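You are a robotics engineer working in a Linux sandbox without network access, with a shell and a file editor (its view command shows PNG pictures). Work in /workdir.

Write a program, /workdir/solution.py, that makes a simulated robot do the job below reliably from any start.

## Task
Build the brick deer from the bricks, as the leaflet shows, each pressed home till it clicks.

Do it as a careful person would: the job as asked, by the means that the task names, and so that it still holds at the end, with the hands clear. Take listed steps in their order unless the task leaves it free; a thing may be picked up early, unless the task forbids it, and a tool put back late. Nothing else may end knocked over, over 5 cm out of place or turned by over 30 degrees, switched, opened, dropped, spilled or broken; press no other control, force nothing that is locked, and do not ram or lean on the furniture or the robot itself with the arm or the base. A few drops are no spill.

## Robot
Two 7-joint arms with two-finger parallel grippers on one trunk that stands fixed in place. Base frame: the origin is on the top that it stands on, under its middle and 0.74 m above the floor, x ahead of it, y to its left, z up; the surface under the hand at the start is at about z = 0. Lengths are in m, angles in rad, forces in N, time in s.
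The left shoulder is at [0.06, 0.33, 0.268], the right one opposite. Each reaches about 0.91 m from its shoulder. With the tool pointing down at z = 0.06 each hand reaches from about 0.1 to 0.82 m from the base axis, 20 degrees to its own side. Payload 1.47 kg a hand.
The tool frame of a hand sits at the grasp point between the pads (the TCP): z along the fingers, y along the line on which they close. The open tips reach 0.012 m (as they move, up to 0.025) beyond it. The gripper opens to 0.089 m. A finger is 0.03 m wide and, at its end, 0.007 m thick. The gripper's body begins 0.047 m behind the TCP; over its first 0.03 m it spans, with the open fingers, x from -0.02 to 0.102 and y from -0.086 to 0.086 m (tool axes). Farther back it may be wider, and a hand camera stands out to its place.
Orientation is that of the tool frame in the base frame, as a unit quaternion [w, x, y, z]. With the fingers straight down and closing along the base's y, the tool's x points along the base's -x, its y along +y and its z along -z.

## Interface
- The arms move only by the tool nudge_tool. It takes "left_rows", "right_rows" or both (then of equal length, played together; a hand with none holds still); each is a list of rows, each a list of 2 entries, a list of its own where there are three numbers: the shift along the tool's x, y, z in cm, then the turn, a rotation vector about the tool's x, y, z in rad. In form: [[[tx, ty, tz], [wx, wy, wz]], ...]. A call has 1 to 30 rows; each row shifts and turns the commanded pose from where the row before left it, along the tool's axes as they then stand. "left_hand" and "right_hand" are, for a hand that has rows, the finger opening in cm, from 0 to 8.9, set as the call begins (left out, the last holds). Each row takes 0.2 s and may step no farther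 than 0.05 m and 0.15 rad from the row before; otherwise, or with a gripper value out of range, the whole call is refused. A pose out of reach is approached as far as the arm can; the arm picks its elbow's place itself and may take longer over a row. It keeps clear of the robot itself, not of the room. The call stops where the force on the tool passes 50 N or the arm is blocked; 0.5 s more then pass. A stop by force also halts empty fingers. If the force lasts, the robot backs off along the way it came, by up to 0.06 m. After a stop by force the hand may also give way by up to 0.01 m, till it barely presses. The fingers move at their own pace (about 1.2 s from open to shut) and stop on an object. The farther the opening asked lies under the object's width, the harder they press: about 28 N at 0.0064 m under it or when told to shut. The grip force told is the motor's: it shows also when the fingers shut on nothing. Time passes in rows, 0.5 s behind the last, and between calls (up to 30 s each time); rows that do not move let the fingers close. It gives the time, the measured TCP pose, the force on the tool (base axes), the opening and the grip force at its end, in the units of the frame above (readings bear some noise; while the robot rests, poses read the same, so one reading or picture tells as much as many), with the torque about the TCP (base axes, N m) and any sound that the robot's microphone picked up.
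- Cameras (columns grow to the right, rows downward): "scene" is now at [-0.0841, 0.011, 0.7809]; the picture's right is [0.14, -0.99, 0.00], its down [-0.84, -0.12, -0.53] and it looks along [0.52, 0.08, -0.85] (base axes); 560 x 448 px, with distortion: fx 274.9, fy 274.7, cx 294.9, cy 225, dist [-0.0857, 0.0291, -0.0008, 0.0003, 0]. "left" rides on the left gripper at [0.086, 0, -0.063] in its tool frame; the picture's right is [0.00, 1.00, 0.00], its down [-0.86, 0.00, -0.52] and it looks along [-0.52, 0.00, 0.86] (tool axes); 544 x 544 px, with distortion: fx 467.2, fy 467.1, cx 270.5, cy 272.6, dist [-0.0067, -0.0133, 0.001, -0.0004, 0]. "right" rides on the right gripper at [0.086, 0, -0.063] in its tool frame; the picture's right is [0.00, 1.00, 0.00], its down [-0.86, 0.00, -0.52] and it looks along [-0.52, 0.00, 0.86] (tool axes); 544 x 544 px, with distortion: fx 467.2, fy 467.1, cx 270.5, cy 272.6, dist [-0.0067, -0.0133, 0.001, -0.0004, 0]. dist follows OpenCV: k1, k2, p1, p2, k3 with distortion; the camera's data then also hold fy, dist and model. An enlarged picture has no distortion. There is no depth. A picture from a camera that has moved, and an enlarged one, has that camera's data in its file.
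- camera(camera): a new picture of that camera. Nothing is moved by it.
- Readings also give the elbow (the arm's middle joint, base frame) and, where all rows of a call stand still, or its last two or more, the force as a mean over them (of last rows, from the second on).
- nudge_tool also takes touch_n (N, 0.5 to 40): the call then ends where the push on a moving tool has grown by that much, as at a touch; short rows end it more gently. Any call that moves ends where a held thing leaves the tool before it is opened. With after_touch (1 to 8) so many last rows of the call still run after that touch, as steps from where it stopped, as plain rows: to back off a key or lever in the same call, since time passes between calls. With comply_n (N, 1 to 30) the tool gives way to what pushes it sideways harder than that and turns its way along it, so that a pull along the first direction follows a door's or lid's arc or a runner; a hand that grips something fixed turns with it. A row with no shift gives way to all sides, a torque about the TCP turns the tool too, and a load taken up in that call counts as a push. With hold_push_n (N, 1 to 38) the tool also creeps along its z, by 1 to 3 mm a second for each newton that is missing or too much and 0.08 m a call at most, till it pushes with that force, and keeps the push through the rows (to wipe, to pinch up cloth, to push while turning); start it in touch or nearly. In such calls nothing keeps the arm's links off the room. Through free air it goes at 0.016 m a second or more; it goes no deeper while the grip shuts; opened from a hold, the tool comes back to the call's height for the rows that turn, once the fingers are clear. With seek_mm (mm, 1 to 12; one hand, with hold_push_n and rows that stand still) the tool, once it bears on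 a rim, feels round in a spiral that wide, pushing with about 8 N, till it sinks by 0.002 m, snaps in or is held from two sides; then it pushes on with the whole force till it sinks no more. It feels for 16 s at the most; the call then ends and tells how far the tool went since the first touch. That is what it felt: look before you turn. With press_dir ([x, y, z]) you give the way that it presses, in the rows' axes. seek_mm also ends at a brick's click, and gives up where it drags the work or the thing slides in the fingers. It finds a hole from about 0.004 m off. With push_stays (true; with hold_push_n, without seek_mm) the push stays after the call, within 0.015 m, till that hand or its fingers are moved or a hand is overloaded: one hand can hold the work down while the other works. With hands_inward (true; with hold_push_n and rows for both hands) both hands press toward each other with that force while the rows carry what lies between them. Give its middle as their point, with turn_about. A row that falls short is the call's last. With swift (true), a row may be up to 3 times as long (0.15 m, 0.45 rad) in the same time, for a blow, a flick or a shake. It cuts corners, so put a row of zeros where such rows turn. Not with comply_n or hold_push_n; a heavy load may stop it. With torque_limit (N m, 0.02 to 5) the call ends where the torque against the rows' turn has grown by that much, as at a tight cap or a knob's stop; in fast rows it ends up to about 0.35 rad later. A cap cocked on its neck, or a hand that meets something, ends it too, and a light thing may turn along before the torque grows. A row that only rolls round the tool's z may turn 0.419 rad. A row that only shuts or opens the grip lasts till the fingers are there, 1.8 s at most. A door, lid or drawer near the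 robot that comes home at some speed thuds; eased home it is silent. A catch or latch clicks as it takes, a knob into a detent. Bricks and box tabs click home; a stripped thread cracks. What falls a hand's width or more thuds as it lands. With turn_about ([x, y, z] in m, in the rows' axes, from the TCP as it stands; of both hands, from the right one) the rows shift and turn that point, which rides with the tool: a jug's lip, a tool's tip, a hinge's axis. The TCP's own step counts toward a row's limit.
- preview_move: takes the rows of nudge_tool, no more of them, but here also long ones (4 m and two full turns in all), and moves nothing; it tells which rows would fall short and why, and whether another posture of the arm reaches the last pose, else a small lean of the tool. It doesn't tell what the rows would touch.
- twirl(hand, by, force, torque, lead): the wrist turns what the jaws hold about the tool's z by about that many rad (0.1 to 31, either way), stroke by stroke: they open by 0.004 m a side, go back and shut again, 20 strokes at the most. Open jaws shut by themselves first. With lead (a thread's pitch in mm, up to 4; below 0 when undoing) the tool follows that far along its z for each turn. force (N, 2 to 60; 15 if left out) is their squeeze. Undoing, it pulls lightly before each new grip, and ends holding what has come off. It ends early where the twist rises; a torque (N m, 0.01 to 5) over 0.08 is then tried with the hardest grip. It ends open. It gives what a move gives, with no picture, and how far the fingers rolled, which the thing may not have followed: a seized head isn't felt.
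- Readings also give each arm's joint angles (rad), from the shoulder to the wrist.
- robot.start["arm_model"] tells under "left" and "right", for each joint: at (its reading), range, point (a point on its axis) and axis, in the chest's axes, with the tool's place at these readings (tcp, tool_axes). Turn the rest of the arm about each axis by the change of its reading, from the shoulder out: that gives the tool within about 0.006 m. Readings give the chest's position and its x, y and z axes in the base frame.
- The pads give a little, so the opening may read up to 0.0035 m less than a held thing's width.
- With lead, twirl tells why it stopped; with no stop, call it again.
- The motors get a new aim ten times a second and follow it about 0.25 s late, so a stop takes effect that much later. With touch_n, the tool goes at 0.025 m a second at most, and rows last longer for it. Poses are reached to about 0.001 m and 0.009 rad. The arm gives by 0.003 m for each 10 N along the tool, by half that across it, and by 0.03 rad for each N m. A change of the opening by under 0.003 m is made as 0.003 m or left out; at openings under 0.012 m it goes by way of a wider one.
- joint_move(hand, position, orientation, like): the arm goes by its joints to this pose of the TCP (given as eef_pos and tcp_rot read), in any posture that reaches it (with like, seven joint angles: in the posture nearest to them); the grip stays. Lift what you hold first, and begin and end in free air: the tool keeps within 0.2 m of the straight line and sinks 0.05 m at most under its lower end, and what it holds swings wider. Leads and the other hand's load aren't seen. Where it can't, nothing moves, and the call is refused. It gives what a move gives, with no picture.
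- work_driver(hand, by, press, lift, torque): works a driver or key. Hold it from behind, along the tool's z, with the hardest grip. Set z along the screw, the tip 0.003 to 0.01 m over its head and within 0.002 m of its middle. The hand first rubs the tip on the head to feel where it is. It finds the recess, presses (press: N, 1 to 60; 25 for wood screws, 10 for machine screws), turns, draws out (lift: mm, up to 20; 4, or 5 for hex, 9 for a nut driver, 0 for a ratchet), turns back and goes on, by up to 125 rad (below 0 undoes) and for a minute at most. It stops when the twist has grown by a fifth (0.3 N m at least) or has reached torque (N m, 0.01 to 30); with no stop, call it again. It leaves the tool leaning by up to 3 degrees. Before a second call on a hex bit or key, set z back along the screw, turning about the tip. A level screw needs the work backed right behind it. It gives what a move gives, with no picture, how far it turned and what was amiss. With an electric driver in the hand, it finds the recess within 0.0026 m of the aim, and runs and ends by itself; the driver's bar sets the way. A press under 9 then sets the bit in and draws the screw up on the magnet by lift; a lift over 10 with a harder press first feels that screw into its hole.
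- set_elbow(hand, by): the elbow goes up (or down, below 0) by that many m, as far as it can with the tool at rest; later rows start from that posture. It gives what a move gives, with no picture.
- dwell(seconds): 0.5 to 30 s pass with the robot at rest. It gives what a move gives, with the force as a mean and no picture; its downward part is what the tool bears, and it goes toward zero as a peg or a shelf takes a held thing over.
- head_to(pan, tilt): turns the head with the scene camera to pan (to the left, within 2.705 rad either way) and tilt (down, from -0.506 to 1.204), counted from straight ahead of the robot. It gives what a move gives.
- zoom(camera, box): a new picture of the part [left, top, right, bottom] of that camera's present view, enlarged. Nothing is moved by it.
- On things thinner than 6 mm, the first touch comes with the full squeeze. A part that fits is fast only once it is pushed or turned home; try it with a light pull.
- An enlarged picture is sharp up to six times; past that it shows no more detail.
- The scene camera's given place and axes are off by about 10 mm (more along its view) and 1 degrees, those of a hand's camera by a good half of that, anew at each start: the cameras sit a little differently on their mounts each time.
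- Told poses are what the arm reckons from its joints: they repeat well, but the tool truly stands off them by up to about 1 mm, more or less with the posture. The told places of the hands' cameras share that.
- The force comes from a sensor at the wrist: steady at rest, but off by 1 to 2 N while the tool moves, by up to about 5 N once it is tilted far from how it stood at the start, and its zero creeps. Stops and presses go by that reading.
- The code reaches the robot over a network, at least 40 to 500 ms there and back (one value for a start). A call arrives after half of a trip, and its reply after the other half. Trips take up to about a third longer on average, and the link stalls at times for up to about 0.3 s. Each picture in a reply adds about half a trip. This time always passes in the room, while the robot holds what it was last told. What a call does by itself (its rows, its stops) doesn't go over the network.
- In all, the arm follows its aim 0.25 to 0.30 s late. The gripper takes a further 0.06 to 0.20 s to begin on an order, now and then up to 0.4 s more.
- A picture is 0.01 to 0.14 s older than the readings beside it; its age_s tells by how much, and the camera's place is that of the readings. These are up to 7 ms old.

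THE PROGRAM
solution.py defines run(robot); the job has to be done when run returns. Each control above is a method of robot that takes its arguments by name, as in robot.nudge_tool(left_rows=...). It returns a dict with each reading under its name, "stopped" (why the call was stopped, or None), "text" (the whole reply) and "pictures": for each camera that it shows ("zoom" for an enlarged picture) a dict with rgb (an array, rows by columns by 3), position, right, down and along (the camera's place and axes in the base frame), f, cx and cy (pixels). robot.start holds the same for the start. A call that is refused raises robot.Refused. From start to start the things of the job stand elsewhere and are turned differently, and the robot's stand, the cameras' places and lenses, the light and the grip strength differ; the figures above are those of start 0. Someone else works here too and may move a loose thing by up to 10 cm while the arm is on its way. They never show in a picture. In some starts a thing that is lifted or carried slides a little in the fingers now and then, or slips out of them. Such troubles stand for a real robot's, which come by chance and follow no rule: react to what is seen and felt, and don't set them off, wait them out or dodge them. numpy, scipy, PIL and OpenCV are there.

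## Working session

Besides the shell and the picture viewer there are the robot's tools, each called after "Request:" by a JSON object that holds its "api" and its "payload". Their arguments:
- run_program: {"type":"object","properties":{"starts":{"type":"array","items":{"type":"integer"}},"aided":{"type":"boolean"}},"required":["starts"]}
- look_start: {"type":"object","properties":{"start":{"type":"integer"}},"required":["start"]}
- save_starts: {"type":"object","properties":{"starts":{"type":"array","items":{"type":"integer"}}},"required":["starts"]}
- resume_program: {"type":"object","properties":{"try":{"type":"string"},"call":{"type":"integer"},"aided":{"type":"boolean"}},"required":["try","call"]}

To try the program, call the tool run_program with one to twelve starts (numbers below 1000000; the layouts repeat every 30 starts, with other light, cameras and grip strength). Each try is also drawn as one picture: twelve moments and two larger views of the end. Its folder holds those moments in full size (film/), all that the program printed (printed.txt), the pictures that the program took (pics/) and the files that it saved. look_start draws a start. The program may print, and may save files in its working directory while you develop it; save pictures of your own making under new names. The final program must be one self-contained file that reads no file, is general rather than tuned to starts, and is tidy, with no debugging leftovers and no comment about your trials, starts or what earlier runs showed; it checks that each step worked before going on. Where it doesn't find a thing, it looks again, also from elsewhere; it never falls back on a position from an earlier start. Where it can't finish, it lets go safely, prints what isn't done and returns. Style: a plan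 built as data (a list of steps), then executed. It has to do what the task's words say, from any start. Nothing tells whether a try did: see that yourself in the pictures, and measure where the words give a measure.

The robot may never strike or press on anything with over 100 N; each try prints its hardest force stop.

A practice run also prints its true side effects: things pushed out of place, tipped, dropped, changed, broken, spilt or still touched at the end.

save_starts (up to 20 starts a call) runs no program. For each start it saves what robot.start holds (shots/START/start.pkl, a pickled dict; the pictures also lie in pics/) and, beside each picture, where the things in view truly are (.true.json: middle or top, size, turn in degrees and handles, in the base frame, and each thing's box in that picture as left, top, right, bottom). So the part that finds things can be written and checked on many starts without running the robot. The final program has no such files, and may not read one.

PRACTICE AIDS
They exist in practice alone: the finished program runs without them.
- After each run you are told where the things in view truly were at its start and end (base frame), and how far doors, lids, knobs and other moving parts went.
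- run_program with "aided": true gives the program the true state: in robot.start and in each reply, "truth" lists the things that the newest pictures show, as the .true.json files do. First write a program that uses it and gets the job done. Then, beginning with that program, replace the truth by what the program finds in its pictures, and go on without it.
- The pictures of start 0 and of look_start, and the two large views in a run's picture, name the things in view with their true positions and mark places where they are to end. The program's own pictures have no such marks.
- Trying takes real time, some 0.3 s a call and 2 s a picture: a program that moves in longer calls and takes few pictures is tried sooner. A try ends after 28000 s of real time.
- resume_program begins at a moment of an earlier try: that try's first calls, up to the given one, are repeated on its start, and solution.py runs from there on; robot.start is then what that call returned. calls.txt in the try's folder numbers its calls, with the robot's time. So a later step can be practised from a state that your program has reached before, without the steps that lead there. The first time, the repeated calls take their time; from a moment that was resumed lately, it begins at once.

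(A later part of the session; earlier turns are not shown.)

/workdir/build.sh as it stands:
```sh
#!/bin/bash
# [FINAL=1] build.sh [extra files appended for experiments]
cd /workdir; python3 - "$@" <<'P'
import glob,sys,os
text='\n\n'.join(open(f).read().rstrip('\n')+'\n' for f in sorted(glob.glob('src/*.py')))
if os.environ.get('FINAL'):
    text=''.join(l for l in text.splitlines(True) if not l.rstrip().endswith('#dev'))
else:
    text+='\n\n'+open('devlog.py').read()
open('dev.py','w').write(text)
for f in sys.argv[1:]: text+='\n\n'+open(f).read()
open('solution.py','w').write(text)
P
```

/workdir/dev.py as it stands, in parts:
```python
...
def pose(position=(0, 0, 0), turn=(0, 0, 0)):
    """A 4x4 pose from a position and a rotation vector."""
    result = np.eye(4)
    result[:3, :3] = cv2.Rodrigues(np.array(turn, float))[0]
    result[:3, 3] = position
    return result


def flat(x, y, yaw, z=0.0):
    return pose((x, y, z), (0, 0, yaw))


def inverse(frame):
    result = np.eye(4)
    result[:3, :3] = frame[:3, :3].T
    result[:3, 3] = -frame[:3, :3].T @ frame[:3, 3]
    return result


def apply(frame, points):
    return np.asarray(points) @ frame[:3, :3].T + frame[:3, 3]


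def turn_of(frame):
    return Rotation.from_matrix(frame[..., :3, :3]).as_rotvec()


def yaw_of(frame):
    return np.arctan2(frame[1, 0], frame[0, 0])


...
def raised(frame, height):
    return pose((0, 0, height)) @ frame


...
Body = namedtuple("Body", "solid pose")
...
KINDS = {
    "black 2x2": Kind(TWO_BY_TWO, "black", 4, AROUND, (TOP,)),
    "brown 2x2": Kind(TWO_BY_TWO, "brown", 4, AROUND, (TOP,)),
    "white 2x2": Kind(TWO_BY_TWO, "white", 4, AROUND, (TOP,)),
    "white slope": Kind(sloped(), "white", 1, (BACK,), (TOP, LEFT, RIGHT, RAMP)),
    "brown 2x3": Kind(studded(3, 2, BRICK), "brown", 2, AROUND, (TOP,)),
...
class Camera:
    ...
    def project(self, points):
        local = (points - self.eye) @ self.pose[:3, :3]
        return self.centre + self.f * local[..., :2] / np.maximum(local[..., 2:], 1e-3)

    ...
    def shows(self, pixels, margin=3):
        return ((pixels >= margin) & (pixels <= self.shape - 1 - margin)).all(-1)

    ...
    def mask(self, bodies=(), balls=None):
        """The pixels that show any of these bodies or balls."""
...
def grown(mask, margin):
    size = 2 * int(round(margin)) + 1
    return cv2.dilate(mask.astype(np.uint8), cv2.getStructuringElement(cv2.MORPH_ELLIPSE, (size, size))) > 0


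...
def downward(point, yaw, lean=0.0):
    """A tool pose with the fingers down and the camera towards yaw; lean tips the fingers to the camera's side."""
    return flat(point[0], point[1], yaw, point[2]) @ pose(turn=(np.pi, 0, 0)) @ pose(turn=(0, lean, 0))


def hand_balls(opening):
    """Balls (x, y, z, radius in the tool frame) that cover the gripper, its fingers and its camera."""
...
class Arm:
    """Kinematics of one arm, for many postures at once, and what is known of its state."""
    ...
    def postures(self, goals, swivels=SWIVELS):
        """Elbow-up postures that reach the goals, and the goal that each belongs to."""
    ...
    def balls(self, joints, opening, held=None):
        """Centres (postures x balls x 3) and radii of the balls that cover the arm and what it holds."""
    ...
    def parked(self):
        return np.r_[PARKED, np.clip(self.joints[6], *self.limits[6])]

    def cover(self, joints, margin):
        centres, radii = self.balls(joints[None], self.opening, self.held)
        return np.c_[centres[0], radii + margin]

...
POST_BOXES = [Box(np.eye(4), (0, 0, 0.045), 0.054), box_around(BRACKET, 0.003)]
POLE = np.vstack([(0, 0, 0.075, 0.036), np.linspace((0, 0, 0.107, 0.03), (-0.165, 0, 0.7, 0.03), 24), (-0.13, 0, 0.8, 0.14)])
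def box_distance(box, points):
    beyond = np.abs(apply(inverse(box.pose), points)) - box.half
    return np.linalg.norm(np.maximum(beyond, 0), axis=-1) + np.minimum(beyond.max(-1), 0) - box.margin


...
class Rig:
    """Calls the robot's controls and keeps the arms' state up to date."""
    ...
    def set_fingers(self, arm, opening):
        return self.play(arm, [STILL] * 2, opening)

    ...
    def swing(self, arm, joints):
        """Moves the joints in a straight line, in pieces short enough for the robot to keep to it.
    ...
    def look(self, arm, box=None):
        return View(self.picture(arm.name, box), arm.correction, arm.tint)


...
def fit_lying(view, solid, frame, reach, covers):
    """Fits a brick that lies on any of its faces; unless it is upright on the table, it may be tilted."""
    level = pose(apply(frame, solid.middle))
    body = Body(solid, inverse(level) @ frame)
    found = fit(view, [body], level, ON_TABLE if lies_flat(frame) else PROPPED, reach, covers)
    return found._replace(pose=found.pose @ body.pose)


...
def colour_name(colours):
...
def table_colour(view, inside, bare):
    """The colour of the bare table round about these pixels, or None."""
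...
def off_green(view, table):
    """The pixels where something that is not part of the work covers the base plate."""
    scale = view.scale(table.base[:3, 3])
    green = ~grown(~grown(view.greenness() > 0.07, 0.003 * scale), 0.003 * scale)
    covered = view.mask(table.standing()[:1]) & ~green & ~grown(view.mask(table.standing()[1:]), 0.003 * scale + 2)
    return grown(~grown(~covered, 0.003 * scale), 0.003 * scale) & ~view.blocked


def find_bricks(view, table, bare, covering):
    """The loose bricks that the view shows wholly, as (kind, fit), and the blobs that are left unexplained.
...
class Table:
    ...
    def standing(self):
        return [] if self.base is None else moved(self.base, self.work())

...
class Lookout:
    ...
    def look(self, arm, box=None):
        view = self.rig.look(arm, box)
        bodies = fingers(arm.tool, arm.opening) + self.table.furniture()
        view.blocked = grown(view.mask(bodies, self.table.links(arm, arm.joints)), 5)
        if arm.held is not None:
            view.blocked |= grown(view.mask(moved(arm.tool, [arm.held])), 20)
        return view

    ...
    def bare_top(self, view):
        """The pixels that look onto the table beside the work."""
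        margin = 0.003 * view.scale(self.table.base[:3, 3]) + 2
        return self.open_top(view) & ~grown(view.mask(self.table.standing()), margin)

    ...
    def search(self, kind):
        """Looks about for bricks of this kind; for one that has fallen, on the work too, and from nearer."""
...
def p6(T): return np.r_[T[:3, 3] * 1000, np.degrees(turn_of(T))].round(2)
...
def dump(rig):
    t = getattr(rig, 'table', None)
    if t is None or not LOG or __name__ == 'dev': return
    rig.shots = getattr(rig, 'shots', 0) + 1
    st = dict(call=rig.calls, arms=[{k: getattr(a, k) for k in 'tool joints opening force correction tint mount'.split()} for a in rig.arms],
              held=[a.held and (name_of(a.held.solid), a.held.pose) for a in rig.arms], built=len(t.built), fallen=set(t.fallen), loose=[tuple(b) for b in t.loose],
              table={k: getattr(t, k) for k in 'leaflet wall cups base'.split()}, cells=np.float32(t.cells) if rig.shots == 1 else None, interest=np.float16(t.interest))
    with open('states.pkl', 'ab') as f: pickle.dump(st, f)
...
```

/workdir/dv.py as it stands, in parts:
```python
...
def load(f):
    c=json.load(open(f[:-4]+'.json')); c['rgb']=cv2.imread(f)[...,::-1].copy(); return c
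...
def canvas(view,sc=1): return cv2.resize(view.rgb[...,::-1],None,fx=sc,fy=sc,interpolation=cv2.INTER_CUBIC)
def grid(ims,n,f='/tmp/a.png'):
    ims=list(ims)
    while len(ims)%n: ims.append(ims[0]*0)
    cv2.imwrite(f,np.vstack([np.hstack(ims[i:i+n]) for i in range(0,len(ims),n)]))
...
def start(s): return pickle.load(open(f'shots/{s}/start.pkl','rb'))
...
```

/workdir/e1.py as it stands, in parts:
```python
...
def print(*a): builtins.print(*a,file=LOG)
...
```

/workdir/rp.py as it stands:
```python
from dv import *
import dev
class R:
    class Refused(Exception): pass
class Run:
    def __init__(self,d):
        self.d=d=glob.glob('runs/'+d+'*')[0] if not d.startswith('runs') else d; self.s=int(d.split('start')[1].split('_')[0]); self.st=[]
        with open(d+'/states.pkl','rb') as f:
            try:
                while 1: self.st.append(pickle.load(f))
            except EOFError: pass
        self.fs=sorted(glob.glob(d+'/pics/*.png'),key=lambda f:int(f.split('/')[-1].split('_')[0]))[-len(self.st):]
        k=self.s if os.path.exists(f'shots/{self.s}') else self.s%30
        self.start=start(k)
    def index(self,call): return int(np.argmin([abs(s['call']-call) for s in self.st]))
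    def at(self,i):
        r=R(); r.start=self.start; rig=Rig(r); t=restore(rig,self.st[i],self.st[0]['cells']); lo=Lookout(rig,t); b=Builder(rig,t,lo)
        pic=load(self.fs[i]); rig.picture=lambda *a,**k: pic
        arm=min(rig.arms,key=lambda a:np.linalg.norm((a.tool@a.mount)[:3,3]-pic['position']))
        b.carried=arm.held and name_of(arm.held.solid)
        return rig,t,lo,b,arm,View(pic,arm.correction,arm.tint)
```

View /tmp/a.png

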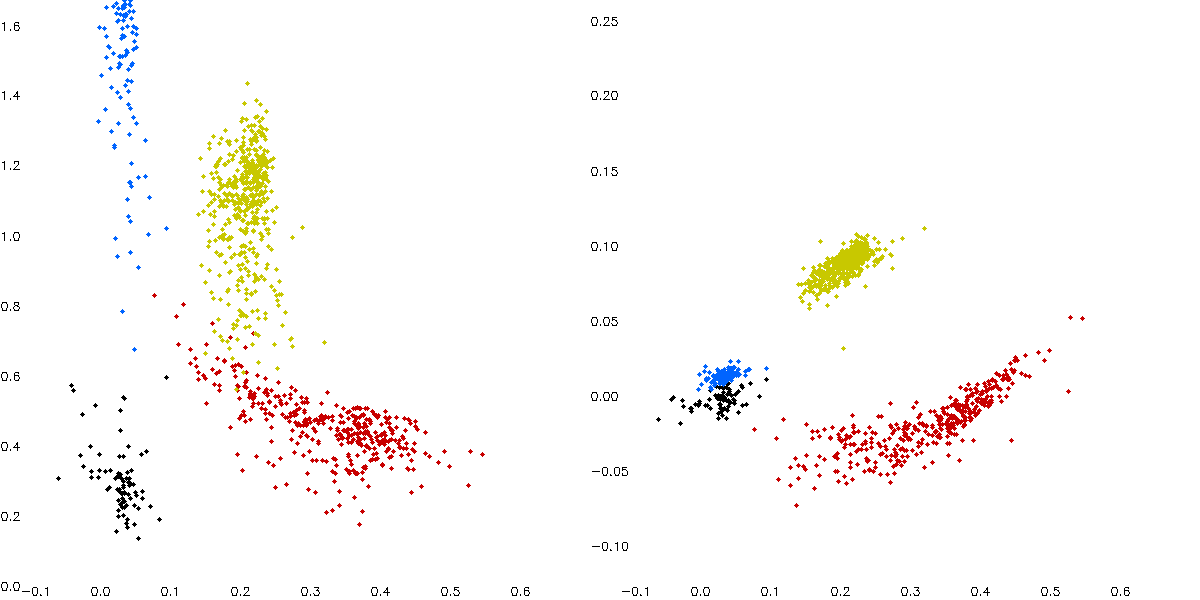

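```bash
cd /workdir && cat > t42.py <<'E'
# why is a brick at a known pose not detected?  t42.py RUN kind x y yawdeg call0 call1
from rp import *
import dev
r=Run('runs/'+sys.argv[1]); kind=sys.argv[2]; fr=flat(float(sys.argv[3]),float(sys.argv[4]),np.radians(float(sys.argv[5]))); ims=[]
for i,s in enumerate(r.st):
    if not int(sys.argv[6])<=s['call']<=int(sys.argv[7]) or 'zoom' in r.fs[i] or 'scene' in r.fs[i]: continue
    rig,t,lo,b,arm,view=r.at(i); u=view.project(fr[:3,3])
    if not view.shows(u[None],10)[0]: continue
    view=lo.look(arm); bare=lo.bare_top(view)
    f=fit_lying(view,KINDS[kind].solid,fr,.004,t.standing()); body=Body(KINDS[kind].solid,f.pose); m=view.mask([body])
    bg=table_colour(view,m,bare); c=view.smooth[~grown(~m,1.5)&~view.blocked]
    txt=''
    if bg is not None and len(c)>20:
        c=c/bg; R,G,B=c.T; w=(R-B)/(R+B+.1); y=(G-B)/(G+B+.1)-(R-G)/(R+G+.1); txt=(np.median(w).round(3),y.mean().round(3),(np.percentile(c.sum(1),[15,50,85])/3).round(2),colour_name(c))
    found,left=find_bricks(view,t,bare,off_green(view,t)&bool(t.fallen))
    print(s['call'],arm.name,np.linalg.norm(view.eye-fr[:3,3]).round(2),'sup',round(f.support,2),'blocked',view.blocked[m].mean().round(2),'bare',bare[m].mean().round(2),*txt,[(k,round(x.support,2)) for k,x in found if np.linalg.norm(x.pose[:3,3]-fr[:3,3])<.03])
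    im=canvas(view,1).copy()
    for blob in left: im[blob[:,1],blob[:,0],2]=np.minimum(255,im[blob[:,1],blob[:,0],2].astype(int)+50)
    im=np.pad(im,((80,80),(80,80),(0,0))); x,y=u.astype(int); im=cv2.resize(im[y:y+160,x:x+160],(240,240)).copy(); cv2.putText(im,str(s['call']),(2,14),0,.5,(0,255,255)); ims.append(im)
grid(ims[:18],6)
E
python3 t42.py 035_start122 "white 2x2" .396 .009 -173 20 370
```

```text
20 right 0.37 sup 0.89 blocked 0.57 bare 0.43 0.09 0.034 [1.12 1.28 1.53] white []
27 right 0.41 sup 0.79 blocked 0.0 bare 1.0 0.046 0.017 [1.39 1.74 1.88] white [('white 2x2', 0.8)]
32 left 0.22 sup 0.77 blocked 0.0 bare 1.0 0.019 0.011 [0.9  1.14 1.89] white []
41 left 0.33 sup 0.0 blocked 1.0 bare 0.0 []
65 left 0.33 sup 0.0 blocked 1.0 bare 0.0 []
89 right 0.29 sup 0.84 blocked 0.0 bare 1.0 -0.01 0.001 [0.61 0.81 1.47] black [('black 2x2', 0.83)]
138 left 0.25 sup 0.62 blocked 0.8 bare 0.2 -0.009 0.006 [0.74 0.86 1.08] white []
147 left 0.34 sup 0.88 blocked 0.76 bare 0.24 0.1 0.042 [0.98 1.11 1.18] brown []
172 left 0.34 sup 0.91 blocked 0.78 bare 0.22 0.1 0.04 [1.   1.13 1.2 ] white []
218 left 0.31 sup 0.0 blocked 1.0 bare 0.0 []
260 right 0.23 sup 0.79 blocked 0.3 bare 0.7 -0.006 0.007 [0.68 0.9  1.72] white []
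312 right 0.47 sup 0.81 blocked 0.0 bare 1.0 0.045 0.018 [1.01 1.63 1.88] white [('white 2x2', 0.81)]
317 left 0.48 sup 0.74 blocked 0.0 bare 1.0 0.023 0.01 [0.95 1.44 1.67] white [('white 2x2', 0.75)]
321 right 0.43 sup 0.82 blocked 0.77 bare 0.23 0.048 0.02 [1.39 1.77 1.96] white []
325 left 0.49 sup 0.79 blocked 0.0 bare 1.0 0.032 0.013 [1.08 1.66 1.85] white [('white 2x2', 0.79)]
333 right 0.51 sup 0.0 blocked 1.0 bare 0.0 []
344 right 0.57 sup 0.87 blocked 0.95 bare 0.05 []
359 right 0.39 sup 0.84 blocked 0.0 bare 1.0 0.032 0.014 [1.56 1.75 1.89] white [('white 2x2', 0.83)]
361 right 0.47 sup 0.8 blocked 0.65 bare 0.35 0.024 0.011 [0.99 1.57 1.79] white []
363 right 0.43 sup 0.81 blocked 0.0 bare 1.0 0.028 0.011 [0.92 1.5  1.75] white [('white 2x2', 0.82)]
```

View /tmp/a.png

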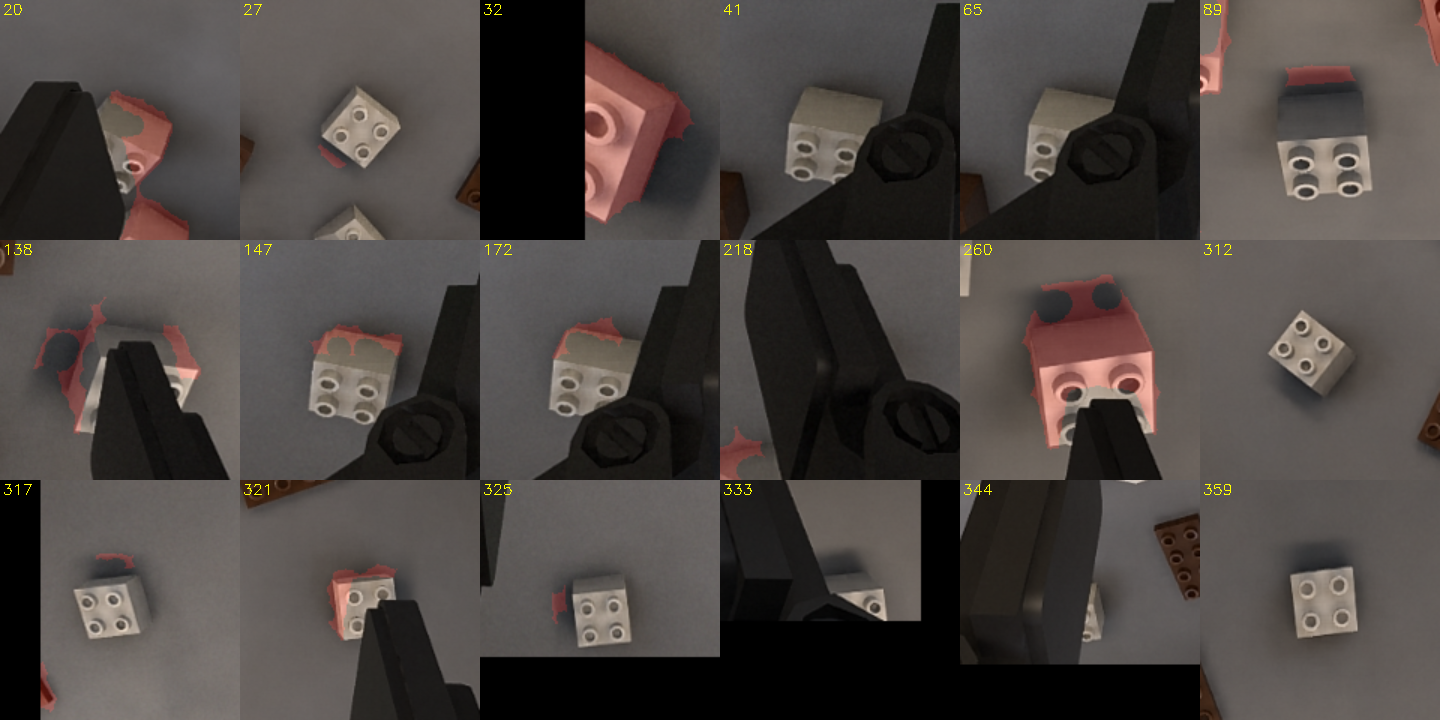

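```bash
cd /workdir && cat > t43.py <<'E'
from rp import *
import dev
r=Run('runs/035_start128')
seen=set()
for i,s in enumerate(r.st):
    if s['call']>=408 and 'zoom' in r.fs[i]:
        rig,t,lo,b,arm,view=r.at(i); a=rig.arms[1]; L=rig.arms[0]
        c,rad=a.balls(a.joints[None],a.opening); cov=L.cover(L.joints,0)
        D=np.linalg.norm(c[0][:,None]-cov[:,:3],axis=2)-rad[:,None]-cov[:,3]; k,j=np.unravel_index(D.argmin(),D.shape)
        P=np.linalg.norm(c[0][:,None]-POLE[:,:3],axis=2)-rad[:,None]-POLE[:,3]
        print(s['call'],p6(a.tool)[:3],np.degrees(yaw_of(a.tool)).round(),a.joints.round(2),'near',k,c[0][k].round(3),j,cov[j].round(3),D.min().round(3),'pole',P.min().round(3))
print(a.limits.T)
E
python3 t43.py; grep -n "take brown 2x2" runs/026_start8/log.txt runs/029_start98/log.txt 2>/dev/null | cut -c1-190
```

```text
416 [182.9 296.7  85.5] -41.0 [ 1.12  0.76  0.36  1.41 -0.28  1.03  2.25] near 51 [0.144 0.32  0.178] 3 [0.06  0.33  0.198 0.05 ] 0.024 pole 0.157
430 [182.8 297.2  86.6] -41.0 [ 1.12  0.76  0.36  1.41 -0.28  1.03  2.25] near 51 [0.143 0.321 0.179] 3 [0.06  0.33  0.198 0.05 ] 0.023 pole 0.157
442 [182.6 296.8  86.7] -41.0 [ 1.12  0.76  0.36  1.41 -0.29  1.03  2.25] near 51 [0.143 0.321 0.18 ] 3 [0.06  0.33  0.198 0.05 ] 0.023 pole 0.157
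454 [182.4 296.1  86.3] -41.0 [ 1.12  0.75  0.36  1.42 -0.29  1.02  2.25] near 51 [0.143 0.319 0.179] 3 [0.06  0.33  0.198 0.05 ] 0.023 pole 0.157
469 [181.7 297.6  86.8] -41.0 [ 1.12  0.76  0.36  1.41 -0.29  1.03  2.26] near 51 [0.142 0.321 0.18 ] 3 [0.06  0.33  0.198 0.05 ] 0.022 pole 0.157
481 [183.2 297.   86.6] -41.0 [ 1.12  0.75  0.35  1.41 -0.28  1.02  2.24] near 51 [0.143 0.32  0.18 ] 3 [0.06  0.33  0.198 0.05 ] 0.023 pole 0.157
497 [182.7 296.6  85. ] -41.0 [ 0.71  1.05  1.07  1.36 -0.93  1.26  2.55] near 51 [0.143 0.32  0.178] 3 [0.06  0.33  0.198 0.05 ] 0.023 pole 0.172
510 [183.  296.6  86.2] -41.0 [ 0.91  0.84  0.68  1.4  -0.56  1.09  2.4 ] near 51 [0.144 0.32  0.18 ] 3 [0.06  0.33  0.198 0.05 ] 0.024 pole 0.161
524 [182.5 297.   86.2] -41.0 [ 0.91  0.85  0.69  1.39 -0.56  1.1   2.4 ] near 51 [0.143 0.321 0.179] 3 [0.06  0.33  0.198 0.05 ] 0.023 pole 0.161
545 [183.4 298.8  84.7] -41.0 [ 0.9   0.85  0.68  1.4  -0.56  1.08  2.39] near 51 [0.145 0.321 0.178] 3 [0.06  0.33  0.198 0.05 ] 0.025 pole 0.161
557 [183.5 296.1  86.9] -41.0 [ 0.9   0.85  0.69  1.39 -0.57  1.1   2.4 ] near 51 [0.144 0.32  0.18 ] 3 [0.06  0.33  0.198 0.05 ] 0.023 pole 0.162
569 [182.8 296.9  85.9] -41.0 [ 1.12  0.75  0.36  1.42 -0.28  1.02  2.25] near 51 [0.144 0.32  0.179] 3 [0.06  0.33  0.198 0.05 ] 0.024 pole 0.157
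584 [182.9 295.9  85.1] -41.0 [ 0.71  1.05  1.07  1.37 -0.93  1.26  2.55] near 51 [0.143 0.319 0.178] 3 [0.06  0.33  0.198 0.05 ] 0.023 pole 0.172
600 [182.8 297.2  85.8] -41.0 [ 1.12  0.75  0.35  1.42 -0.28  1.02  2.24] near 51 [0.143 0.321 0.18 ] 3 [0.06  0.33  0.198 0.05 ] 0.022 pole 0.157
620 [182.9 296.9  84.4] -41.0 [ 0.9   0.85  0.69  1.4  -0.56  1.09  2.39] near 51 [0.144 0.32  0.177] 3 [0.06  0.33  0.198 0.05 ] 0.024 pole 0.161
[[-2.9743 -1.9446 -2.9743  0.56   -2.9743 -1.5781 -2.9043]
 [ 2.9743  1.9795  2.9743  3.1091  2.9743  3.0267  2.9043]]
runs/026_start8/log.txt:121: take brown 2x2 left [ 272.03 -157.46    0.     -0.     -0.     16.08] (0, 0, -1) to None lean -0.0 0.032 0.0
runs/026_start8/log.txt:169: take brown 2x2 right [243.81 321.15  -0.01  -0.     0.01  36.67] (0, 0, -1) to None lean -0.0 0.032 0.0
runs/026_start8/log.txt:409: take brown 2x2 right [184.65 296.55  -0.    -0.     0.    49.17] (0, 0, -1) to None lean -0.0 0.032 0.61
runs/029_start98/log.txt:143: take brown 2x2 left [ 270.44 -157.95   -0.33    0.      0.01   16.04] (0, 0, -1) to None lean -0.0 0.032 0.0
runs/029_start98/log.txt:217: take brown 2x2 right [244.47 320.81  -0.     0.    -0.01  37.25] (0, 0, -1) to None lean 0.0 0.032 0.0
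runs/029_start98/log.txt:392: take brown 2x2 right [185.08 295.95  -0.09  -0.    -0.    48.91] (0, 0, -1) to None lean -0.0 0.032 0.56
runs/029_start98/log.txt:401: take brown 2x2 right [121.16 246.96   0.05  -0.    -0.01  56.16] (0, 0, -1) to (0, 0, -1) lean -0.4 0.032 0.48
runs/029_start98/log.txt:413: take brown 2x2 right [454.95 -67.11   0.     0.     0.   180.  ] (0, 0, -1) to None lean -0.0 0.032 0.0
```

```bash
cd /workdir && cat > e_self.py <<'E'
def run(robot):
    rig = Rig(robot); L, A = rig.arms
    for arm in rig.arms: rig.swing(arm, arm.parked())
    j, _ = A.postures([downward((0.30, 0.1, 0.25), 0.0)], (0.0,))
    rig.swing(A, j[0]); rig.set_fingers(A, 0.05)
    def rows_for(goals):
        rows, cur = [], A.tool
        for g in goals:
            st = inverse(cur) @ g
            rows.append([(100 * st[:3, 3]).tolist(), turn_of(st).tolist()]); cur = g
        return rows
    out = []
    r = robot.preview_move(right_rows=rows_for([downward((0.25, 0.28, 0.2), np.radians(-41)), downward((0.183, 0.297, 0.116), np.radians(-41))] + [downward((0.183, 0.297, z), np.radians(-41)) for z in np.arange(0.106, 0.03, -0.01)]))
    print(r['text'][:900]); print([k for k in r])
    for name, c, ang in (('partner', (0.06, 0.33), -0.26), ('partner', (0.06, 0.33), -1.0), ('own', (0.06, -0.33), 0.5), ('post', (0, 0), 0.0), ('post', (0, 0), -1.2)):
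        for z in (0.032, 0.07, 0.11, 0.16):
            for yaw in np.radians((-135, -90, -41, 0, 45, 90, 180)):
                ds = np.arange(0.27, 0.0, -0.01)
                gs = [downward((c[0] + d * np.cos(ang), c[1] + d * np.sin(ang), z), yaw + ang) for d in ds]
                try:
                    t = robot.preview_move(right_rows=rows_for([raised(gs[0], 0.1)] + gs))['text']
                except robot.Refused as e:
                    t = 'REFUSED ' + str(e)
                out.append((name, ang, z, yaw, np.array(gs), t))
    pickle.dump((out, L.joints, A.joints), open('self.pkl', 'wb'))
E
./build.sh e_self.py
```

```text
(no output)
```

Request:
{"api": "run_program", "payload": {"starts": [128]}}

```text
start 128: the program ran to its end; ended at 27 s after 147 calls; force stops 0; side effects: none; picture: runs/036_start128/film.png
truly, at the start (base frame, m): green base plate middle [0.283, 0.035, 0.005], turned -88.0 degrees; black two-by-two brick middle [0.162, 0.038, 0.012], turned -156.0 degrees; brown two-by-two brick middle [0.271, -0.157, 0.012], turned -74.0 degrees; brown two-by-two brick middle [0.184, 0.297, 0.012], turned 139.0 degrees; brown two-by-six brick middle [0.443, 0.057, 0.012], turned -83.0 degrees; white two-by-two sloped brick middle [0.544, 0.311, 0.012], turned -127.0 degrees; white two-by-two brick middle [0.381, 0.125, 0.012], turned -127.0 degrees; brown two-by-two brick middle [0.244, 0.321, 0.012], turned 37.0 degrees; brown two-by-three brick middle [0.387, 0.35, 0.012], turned -43.0 degrees; brown two-by-four building plate middle [0.359, -0.283, 0.005], turned 90.0 degrees; beige one-by-two brick middle [0.439, 0.147, 0.012], turned -141.0 degrees; beige one-by-two brick middle [0.124, -0.17, 0.012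], turned 72.0 degrees; beige one-by-four building plate middle [0.182, -0.177, 0.005], turned -77.0 degrees; beige one-by-four building plate middle [0.172, 0.097, 0.005], turned 28.0 degrees; leaflet middle [0.626, 0.049, 0.133], turned -79.0 degrees
truly, at the end (base frame, m): green base plate middle [0.283, 0.035, 0.005], turned -88.0 degrees; black two-by-two brick middle [0.162, 0.038, 0.012], turned -156.0 degrees; brown two-by-two brick middle [0.271, -0.157, 0.012], turned -74.0 degrees; brown two-by-two brick middle [0.184, 0.297, 0.012], turned 139.0 degrees; brown two-by-six brick middle [0.443, 0.057, 0.012], turned -83.0 degrees; white two-by-two sloped brick middle [0.544, 0.311, 0.012], turned -127.0 degrees; white two-by-two brick middle [0.381, 0.125, 0.012], turned -127.0 degrees; brown two-by-two brick middle [0.244, 0.321, 0.012], turned 37.0 degrees; brown two-by-three brick middle [0.387, 0.35, 0.012], turned -43.0 degrees; brown two-by-four building plate middle [0.359, -0.283, 0.005], turned 90.0 degrees; beige one-by-two brick middle [0.439, 0.147, 0.012], turned -141.0 degrees; beige one-by-two brick middle [0.124, -0.17, 0.012], turned 72.0 degrees; beige one-by-four building plate middle [0.182, -0.177, 0.005], turned -77.0 degrees; beige one-by-four building plate middle [0.172, 0.097, 0.005], turned 28.0 degrees; leaflet middle [0.626, 0.049, 0.133], turned -79.0 degrees
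right hand would fall short: row 6, 7, 8, 9, 10 (row 6: the arm would meet the robot's body; short by 0.01 m and 0.0 rad; no clear posture reaches the last pose from here; it does with the tool turned by [-0.017, 0.262, 0.0] rad about the base axes)
['stopped', 'text', 'right hand would fall short', 'pictures']
```

```bash
cd /workdir; cat > t44.py <<'E'
from dv import *
out,Lj,Aj=pickle.load(open('runs/036_start128/self.pkl','rb'))
st=start(8); L,A=Arm('left',st),Arm('right',st); L.joints=Lj
from collections import defaultdict
T=defaultdict(list)
for name,ang,z,yaw,gs,t in out:
    m=re.search(r'\(row (\d+): ([^;]*);',t)
    if not m: T[name,ang,z].append('   none    '); continue
    k=int(m.group(1))-2; why=m.group(2)
    if k<=0: T[name,ang,z].append('   first   '); continue
    hb=hand_balls(0.05); c=apply(gs[k],hb[:,:3])
    if name=='post':
        d=np.min([box_distance(b,c) for b in POST_BOXES]+[(np.linalg.norm(c[:,None]-POLE[:,:3],axis=2)-POLE[:,3]).min(1)],0)-hb[:,3]
    else:
        cov=(L.cover(Lj,0) if name=='partner' else A.cover(Aj,0))[:5]
        d=(np.linalg.norm(c[:,None]-cov[:,:3],axis=2)-cov[:,3]).min(1)-hb[:,3]
    i=d.argmin(); T[name,ang,z].append(f"{'B' if 'body' in why else 'r'}{1000*d[i]:4.0f}@{270-10*k:3d}/{1000*c[i,2]:3.0f}")
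for k,v in T.items(): print(str(k).ljust(26),' '.join(v))
print(set(re.search(r'\(row (\d+): ([^;]*);',o[-1]).group(2) for o in out if 'row' in o[-1] and '(row' in o[-1]))
E
python3 t44.py
```

```text
('partner', -0.26, 0.032)     first    B  27@150/ 83 r  12@110/125 B  13@120/125 B  20@120/ 83 B  27@150/ 83 B  12@170/112
('partner', -0.26, 0.07)      first    B  16@140/121 r  14@110/121 B  13@120/185 r  10@110/121 B  16@140/121 B  13@170/150
('partner', -0.26, 0.11)      first    B  22@140/161 r  12@110/203 r  13@120/203 B  13@110/250 B  22@140/161 r  10@170/190
('partner', -0.26, 0.16)      first    r   7@130/211 r   7@110/265 r   7@120/275 r  16@120/265 r   7@130/211 r   0@160/240
('partner', -1.0, 0.032)   r  27@140/112    first    r  41@140/125 r  32@140/125 r  39@140/ 83 r  17@140/ 83 B  12@170/112
('partner', -1.0, 0.07)    r  28@140/150    first    r  41@140/121 r  33@140/185 r  38@140/121 r  16@140/121 B  13@170/150
('partner', -1.0, 0.11)    r  26@140/190    first    r  41@140/203 r  33@140/203 r  52@150/161 r  32@150/161 r   1@160/190
('partner', -1.0, 0.16)    r  67@190/240    first    r  46@150/253 r  47@160/275 r  56@160/265 r  27@150/211 r  38@200/240
('own', 0.5, 0.032)        r  79@200/112 r  77@200/ 83 B  90@190/ 83 B  82@190/125 B  86@190/ 83 r  47@170/ 83 B  41@200/112
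('own', 0.5, 0.07)         r  44@160/150 r  26@150/121 r  51@150/121 r  43@150/185 r  47@150/121 r  26@150/121 B  32@190/150
('own', 0.5, 0.11)         r  26@140/190 B  22@140/161 r  21@120/203 r  13@120/203 r  22@120/250 B  22@140/161 B  10@170/190
('own', 0.5, 0.16)         B  11@120/240 B   7@130/211 B   7@110/265 B   7@120/275 B  16@120/265 B   7@130/211 B  10@170/240
('post', 0.0, 0.032)       B -36@ 80/104 B -36@100/104 B -30@ 80/104 B -38@ 60/102 B -32@ 80/104 B -36@100/104 B -26@120/112
('post', 0.0, 0.07)        B -20@ 80/ 95 B -25@ 80/ 95 B -19@ 80/ 95 B -12@ 60/163 B -20@ 80/ 95 B -25@ 80/ 95 B -18@110/150
('post', 0.0, 0.11)        B -17@ 60/ 99 B -20@ 70/161 B -17@ 50/ 99 B -17@ 40/203 B -17@ 60/ 99 B -20@ 70/161 B -18@100/190
('post', 0.0, 0.16)        B -16@ 30/141 B -15@ 60/211 B -14@ 30/141 B -15@ 30/253 B -16@ 30/141 B -15@ 60/211 B -24@ 80/240
('post', -1.2, 0.032)         first       first       first       first       first       first       first   
('post', -1.2, 0.07)          first       first       first       first       first       first       first   
('post', -1.2, 0.11)          first       first       first       first       first       first       first   
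('post', -1.2, 0.16)          first       first       first       first       first       first       first   
{"the arm would meet the robot's body", 'joint 4 at its end (1 is at the shoulder)', 'joint 7 at its end (1 is at the shoulder)', 'joint 2, 4 at its end (1 is at the shoulder)', 'joint 4, 7 at its end (1 is at the shoulder)', 'the arm would meet the other arm'}
```

```bash
cd /workdir && awk '/STEP front leg/{f=1} /STEP body/{f=0} f' runs/035_start121/log.txt | grep -v "   press\|  at \|travel\|survey" | cut -c1-150 | head -60; echo; awk '/STEP tail/{f=1} /STEP chest/{f=0} f' runs/035_start121/log.txt | grep -v "   press\|  at \|travel\|survey" | cut -c1-150 | head -24
```

```text
STEP front leg call 167
 take brown 2x2 left [750.15  13.93   0.01   0.    -0.    67.26] (0, 0, -1) to (0, 0, -1) lean 0.25 0.032 0.31
  gripped 0.0317 [-0.3  -0.29  0.37  0.19 -0.09  0.14] [-0.4 -0.2  0.1]
 lay [ 472.56   65.56    0.     -0.     -0.   -180.  ] (0, 0, -1) 0.25
   HEARD 180 nudge_tool stopped in row 14 (left hand): the force on the tool changed by as much as was asked; the commanded pose now lies on the row's
  laid [-0.58  0.04 -0.36  0.39 -0.18  0.13] [ 0.1 -0.3  0.2]
STEP front leg call 183
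 take brown 2x2 left [ 472.56   65.56    0.     -0.     -0.   -180.  ] (0, 0, -1) to None lean 0.0 0.032 0.0
  gripped 0.0317 [-0.04 -0.1  -0.42  0.08  0.24 -0.2 ] [0. 0. 0.]
  held [-0.58 -0.73 -0.02  0.   -0.21 -0.68] 0.75
  seat [ 0.61 -0.53  0.09  0.1 ] 0.84
  held [ 0.05  0.11 -0.48 -0.01 -0.15 -0.04] 0.75
  seat [-0.14  0.03  0.11  0.01] 0.84
  touch 4.43 [-0.63  1.78] [-0.9  0.2  4. ]
  held [ 0.15 -0.05 -0.09 -0.   -0.17  0.08] 0.76
  seat [-0.12  0.06 -0.02  0.  ] 0.82
  settle 0.4 [ 0.6   0.01 -1.  ]
  touch 4.25 [-0.15  0.13] [ 0.  -0.1  2.4]
  held [ 0.03  0.2   1.05  0.   -0.27  0.1 ] 0.75
  seat [-0.37 -0.33 -0.69 -0.01] 0.82
  settle -0.38 [ 0.63 -0.   -1.  ]
  touch 4.15 [0.17 0.45] [-1.2  0.3  3.7]
  held [-0.   -0.08  0.09  0.   -0.22  0.04] 0.74
  seat [-0.12 -0.33  0.42 -0.  ] 0.82
  settle -0.5 [ 0.62 -0.   -1.  ]
  touch 4.45 [0.45 0.21] [ 0.1 -0.2  2.4]
  held [ 0.1  -0.11  0.3   0.   -0.22 -0.13] 0.74
  seat [ 0.26 -0.07  0.43 -0.01] 0.81
  settle -0.62 [ 0.63 -0.   -1.  ]
  touch 4.35 [-0.76  0.12] [-0.7  0.3  2.8]
  held [ 0.23  0.09 -0.36  0.   -0.2   0.  ] 0.74
  seat [-0.8  -0.17  0.86 -0.02] 0.82
  settle -0.48 [ 0.63 -0.   -1.  ]
  touch 4.35 [-0.45  1.1 ] [-0.2  0.   2.4]
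  held [-0.11 -0.34  0.26  0.   -0.23 -0.02] 0.74
  seat [-0.87 -0.74  0.25  0.04] 0.82
  settle -0.51 [ 0.63 -0.   -1.  ]
  touch 4.25 [-0.12 -0.87] [-0.5  0.2  2.4]
  held [ 0.07  0.21 -0.18  0.   -0.21  0.13] 0.74
  seat [-0.33  0.7   0.68 -0.01] 0.82
  settle -0.49 [ 0.63 -0.   -1.  ]
SETBACK the brick does not go onto its studs
STEP front leg call 250
 lay [ 472.56   65.56    0.      0.     -0.   -134.34] (0, 0, -1) 0.0
   HEARD 253 joint_move stopped (left hand): the held thing left the tool; the commanded pose is now the measured one []
SETBACK the left arm was stopped: stopped (left hand): the held thing left the tool; the commanded pose is now the measured one
STEP front leg call 253
  LOST at [471.8   64.7  117.5  166.18 -68.88   0.36] 0.0
 take brown 2x2 left [472.22  66.71  -0.02   0.01   0.01  46.51] (0, 0, -1) to None lean 0.0 0.032 0.11
  gripped 0.0317 [-0.15 -0.04 -0.13  0.17  0.43 -0.16] [-0.4 -0.6 -0.2]
  held [-0.56 -0.46  2.62  0.01 -0.19 -0.47] 0.75
  seat [ 2.19 -0.48  0.21 -0.21] 0.85
  held [-0.03  0.06 -0.13  0.01 -0.07 -0.2 ] 0.73
  seat [-0.27 -0.53 -0.16 -0.01] 0.85
  touch 4.47 [0.22 3.14] [ 0.3 -0.6  2. ]
  held [ 0.01 -0.33  0.17  0.   -0.17  0.15] 0.74
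  seat [-0.02  0.25 -0.22  0.  ] 0.83
  settle 0.38 [ 0.63  0.02 -1.  ]
  touch 3.65 [-0.64 -0.04] [-0.1  0.   2. ]
   HEARD 293 nudge_tool None ['heard: click']

STEP tail call 337
 take white slope left [ 453.37  -46.45    0.1    -0.01    0.01 -178.2 ] (0, 0, -1) to None lean 0.0 0.032 0.0
  gripped 0.0317 [-0.04 -0.13 -0.02 -0.34 -0.12 -0.06] [-0.3 -0.1  0. ]
  held [ 0.1  -0.03  3.59  0.    0.34 -0.27] 0.69
  seat [ 0.36  0.38 -0.13  0.15] 0.73
   HEARD 350 nudge_tool stopped in row 6 (left hand): the force on the tool changed by as much as was asked; the commanded pose now lies on the row's 
  creep stopped [-0.4  0.  -0.1] [ 0.08  0.3  -0.22 -0.09  0.17  0.05]
SETBACK the left hand was stopped on its way down
STEP tail call 350
 lay [394.78 -95.53   0.    -0.     0.   135.42] (0, 0, -1) -0.0
   HEARD 353 joint_move stopped (left hand): the held thing left the tool; the commanded pose is now the measured one ['heard: thud']
SETBACK the left arm was stopped: stopped (left hand): the held thing left the tool; the commanded pose is now the measured one
STEP tail call 353
  LOST at [ 415.4   -90.4   124.   -165.59   70.56   -0.18] 0.0
 take white slope left [ 454.56 -167.03   15.94   76.08  -53.71  -55.12] (0, -1, 0) to (0, 0, -1) lean -0.0 0.032 2.29
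  gripped 0.0317 [-0.74  0.36 -0.67 -0.23 -0.04 -0.16] [-0.3 -0.4  0.1]
 lay [ 435.06 -114.98    0.     -0.      0.    135.08] (0, 0, -1) 1.17
   HEARD 376 nudge_tool stopped in row 14 (left hand): the force on the tool changed by as much as was asked; the commanded pose now lies on the row's
  laid [ 0.83  0.54 -0.43 -0.02 -0.22  0.34] [ 0.1 -0.2  0.6]
STEP tail call 379
 take white slope left [ 435.06 -114.98    0.     -0.      0.    135.08] (0, 0, -1) to None lean 0.0 0.032 0.31
  gripped 0.0317 [ 0.55 -0.24 -0.52  0.    0.   -0.33] [-0.3 -0.4  0.2]
  held [ 0.19 -0.04  0.35  0.01  0.15 -0.62] 0.71
  seat [-1.11 -0.12  0.2   0.03] 0.77
```

```bash
cd /workdir && python3 t42.py 035_start121 "brown 2x4 plate" .221 -.019 -43 20 800 | cut -c1-170; echo; python3 t42.py 035_start123 "white 2x2" .395 -.178 -128 20 500 | cut -c1-170
```

```text
90 right 0.53 sup 0.62 blocked 0.0 bare 1.0 0.412 -0.0 [0.29 0.38 0.44] brown []
94 left 0.58 sup 0.69 blocked 0.55 bare 0.45 0.202 -0.051 [0.28 0.47 0.6 ] brown []
301 left 0.28 sup 0.85 blocked 0.9 bare 0.1 0.314 -0.024 [0.21 0.31 0.46] brown []
340 left 0.36 sup 0.78 blocked 0.0 bare 1.0 0.426 0.005 [0.22 0.32 0.41] brown []
383 left 0.36 sup 0.58 blocked 0.87 bare 0.13 0.419 0.016 [0.35 0.43 0.45] brown []
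549 left 0.32 sup 0.65 blocked 0.7 bare 0.3 0.425 0.009 [0.2  0.4  0.45] brown []
585 left 0.43 sup 0.76 blocked 0.78 bare 0.22 0.339 -0.011 [0.4  0.45 0.5 ] brown []
591 right 0.54 sup 0.69 blocked 0.53 bare 0.47 0.413 -0.007 [0.28 0.38 0.44] brown []
593 right 0.45 sup 0.51 blocked 0.01 bare 0.99 0.131 -0.059 [0.5  0.65 0.76] brown []
595 right 0.48 sup 0.67 blocked 0.21 bare 0.79 0.22 -0.055 [0.36 0.51 0.63] brown []
604 right 0.51 sup 0.62 blocked 0.05 bare 0.95 0.176 0.001 [0.45 0.71 0.91] brown []
609 right 0.45 sup 0.63 blocked 0.12 bare 0.88 0.361 -0.027 [0.38 0.44 0.51] brown []
617 left 0.48 sup 0.71 blocked 0.0 bare 1.0 0.227 0.003 [0.42 0.61 0.74] brown []
627 left 0.49 sup 0.7 blocked 0.0 bare 1.0 0.14 -0.052 [0.34 0.6  0.75] brown []
637 right 0.47 sup 0.6 blocked 0.0 bare 1.0 0.107 -0.053 [0.4  0.67 0.84] brown []
639 right 0.23 sup 0.87 blocked 0.0 bare 1.0 0.378 -0.018 [0.37 0.43 0.51] brown [('brown 2x4 plate', 0.87)]
645 left 0.19 sup 0.79 blocked 0.0 bare 1.0 0.114 -0.043 [0.34 0.69 0.81] brown [('brown 2x4 plate', 0.78)]

26 right 0.56 sup 0.69 blocked 0.0 bare 1.0 0.038 0.013 [1.49 1.75 1.88] white [('white 2x2', 0.69)]
39 right 0.19 sup 0.85 blocked 0.0 bare 1.0 0.028 0.011 [1.29 1.52 1.72] white [('white slope', 0.68)]
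50 left 0.18 sup 0.92 blocked 0.0 bare 1.0 0.029 0.016 [1.24 1.59 1.79] white []
216 right 0.42 sup 0.69 blocked 0.54 bare 0.46 0.06 0.018 [1.14 1.29 1.41] white []
246 right 0.42 sup 0.59 blocked 0.7 bare 0.3 0.063 0.019 [1.11 1.29 1.57] white []
249 right 0.27 sup 0.87 blocked 0.93 bare 0.07 0.037 0.015 [0.99 1.22 1.43] white []
258 right 0.4 sup 0.63 blocked 0.0 bare 1.0 0.056 0.018 [1.21 1.41 1.72] white [('white 2x2', 0.63)]
282 right 0.4 sup 0.62 blocked 0.11 bare 0.89 0.056 0.018 [1.17 1.4  1.71] white []
300 left 0.42 sup 0.74 blocked 0.0 bare 1.0 0.03 0.015 [1.43 1.74 1.91] white [('white 2x2', 0.75)]
309 right 0.41 sup 0.75 blocked 0.0 bare 1.0 0.028 0.014 [1.4  1.74 1.9 ] white [('white 2x2', 0.74)]
342 left 0.45 sup 0.72 blocked 0.0 bare 1.0 0.043 0.015 [1.49 1.8  1.94] white [('white 2x2', 0.72)]
352 right 0.41 sup 0.68 blocked 0.0 bare 1.0 0.028 0.014 [1.41 1.73 1.9 ] white [('white 2x2', 0.69)]
359 right 0.51 sup 0.0 blocked 0.98 bare 0.02 []
375 right 0.48 sup 0.68 blocked 0.0 bare 1.0 0.033 0.017 [0.83 1.41 1.87] white []
377 right 0.24 sup 0.71 blocked 0.0 bare 1.0 0.02 0.016 [0.72 1.34 1.67] white [('white 2x2', 0.72)]
380 right 0.2 sup 0.86 blocked 0.0 bare 1.0 0.037 0.015 [1.35 1.73 1.91] white [('white 2x2', 0.87)]
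390 right 0.45 sup 0.0 blocked 0.72 bare 0.28 0.004 -0.002 [0.97 0.99 1.01] white []
416 right 0.45 sup 0.0 blocked 0.96 bare 0.04 0.002 0.004 [0.97 0.99 1.01] white []
```

```bash
cd /workdir && python3 t42.py 035_start121 "brown 2x4 plate" .221 -.019 -43 590 640 >/dev/null; cp /tmp/a.png /tmp/a1.png; python3 t42.py 035_start121 "brown 2x4 plate" .221 -.019 -43 335 345 >/dev/null; cp /tmp/a.png /tmp/a3.png; python3 t42.py 035_start123 "white 2x2" .395 -.178 -128 30 55 >/dev/null; python3 -c "
import cv2,numpy as np
a,b,c=[cv2.imread(f'/tmp/{n}.png') for n in ('a1','a3','a')]
a[240:480,720:960]=b[:240,:240]; a[240:480,960:1440]=c[:240,:480]; cv2.imwrite('/tmp/a.png',a[:480])"
```

```text
(no output)
```

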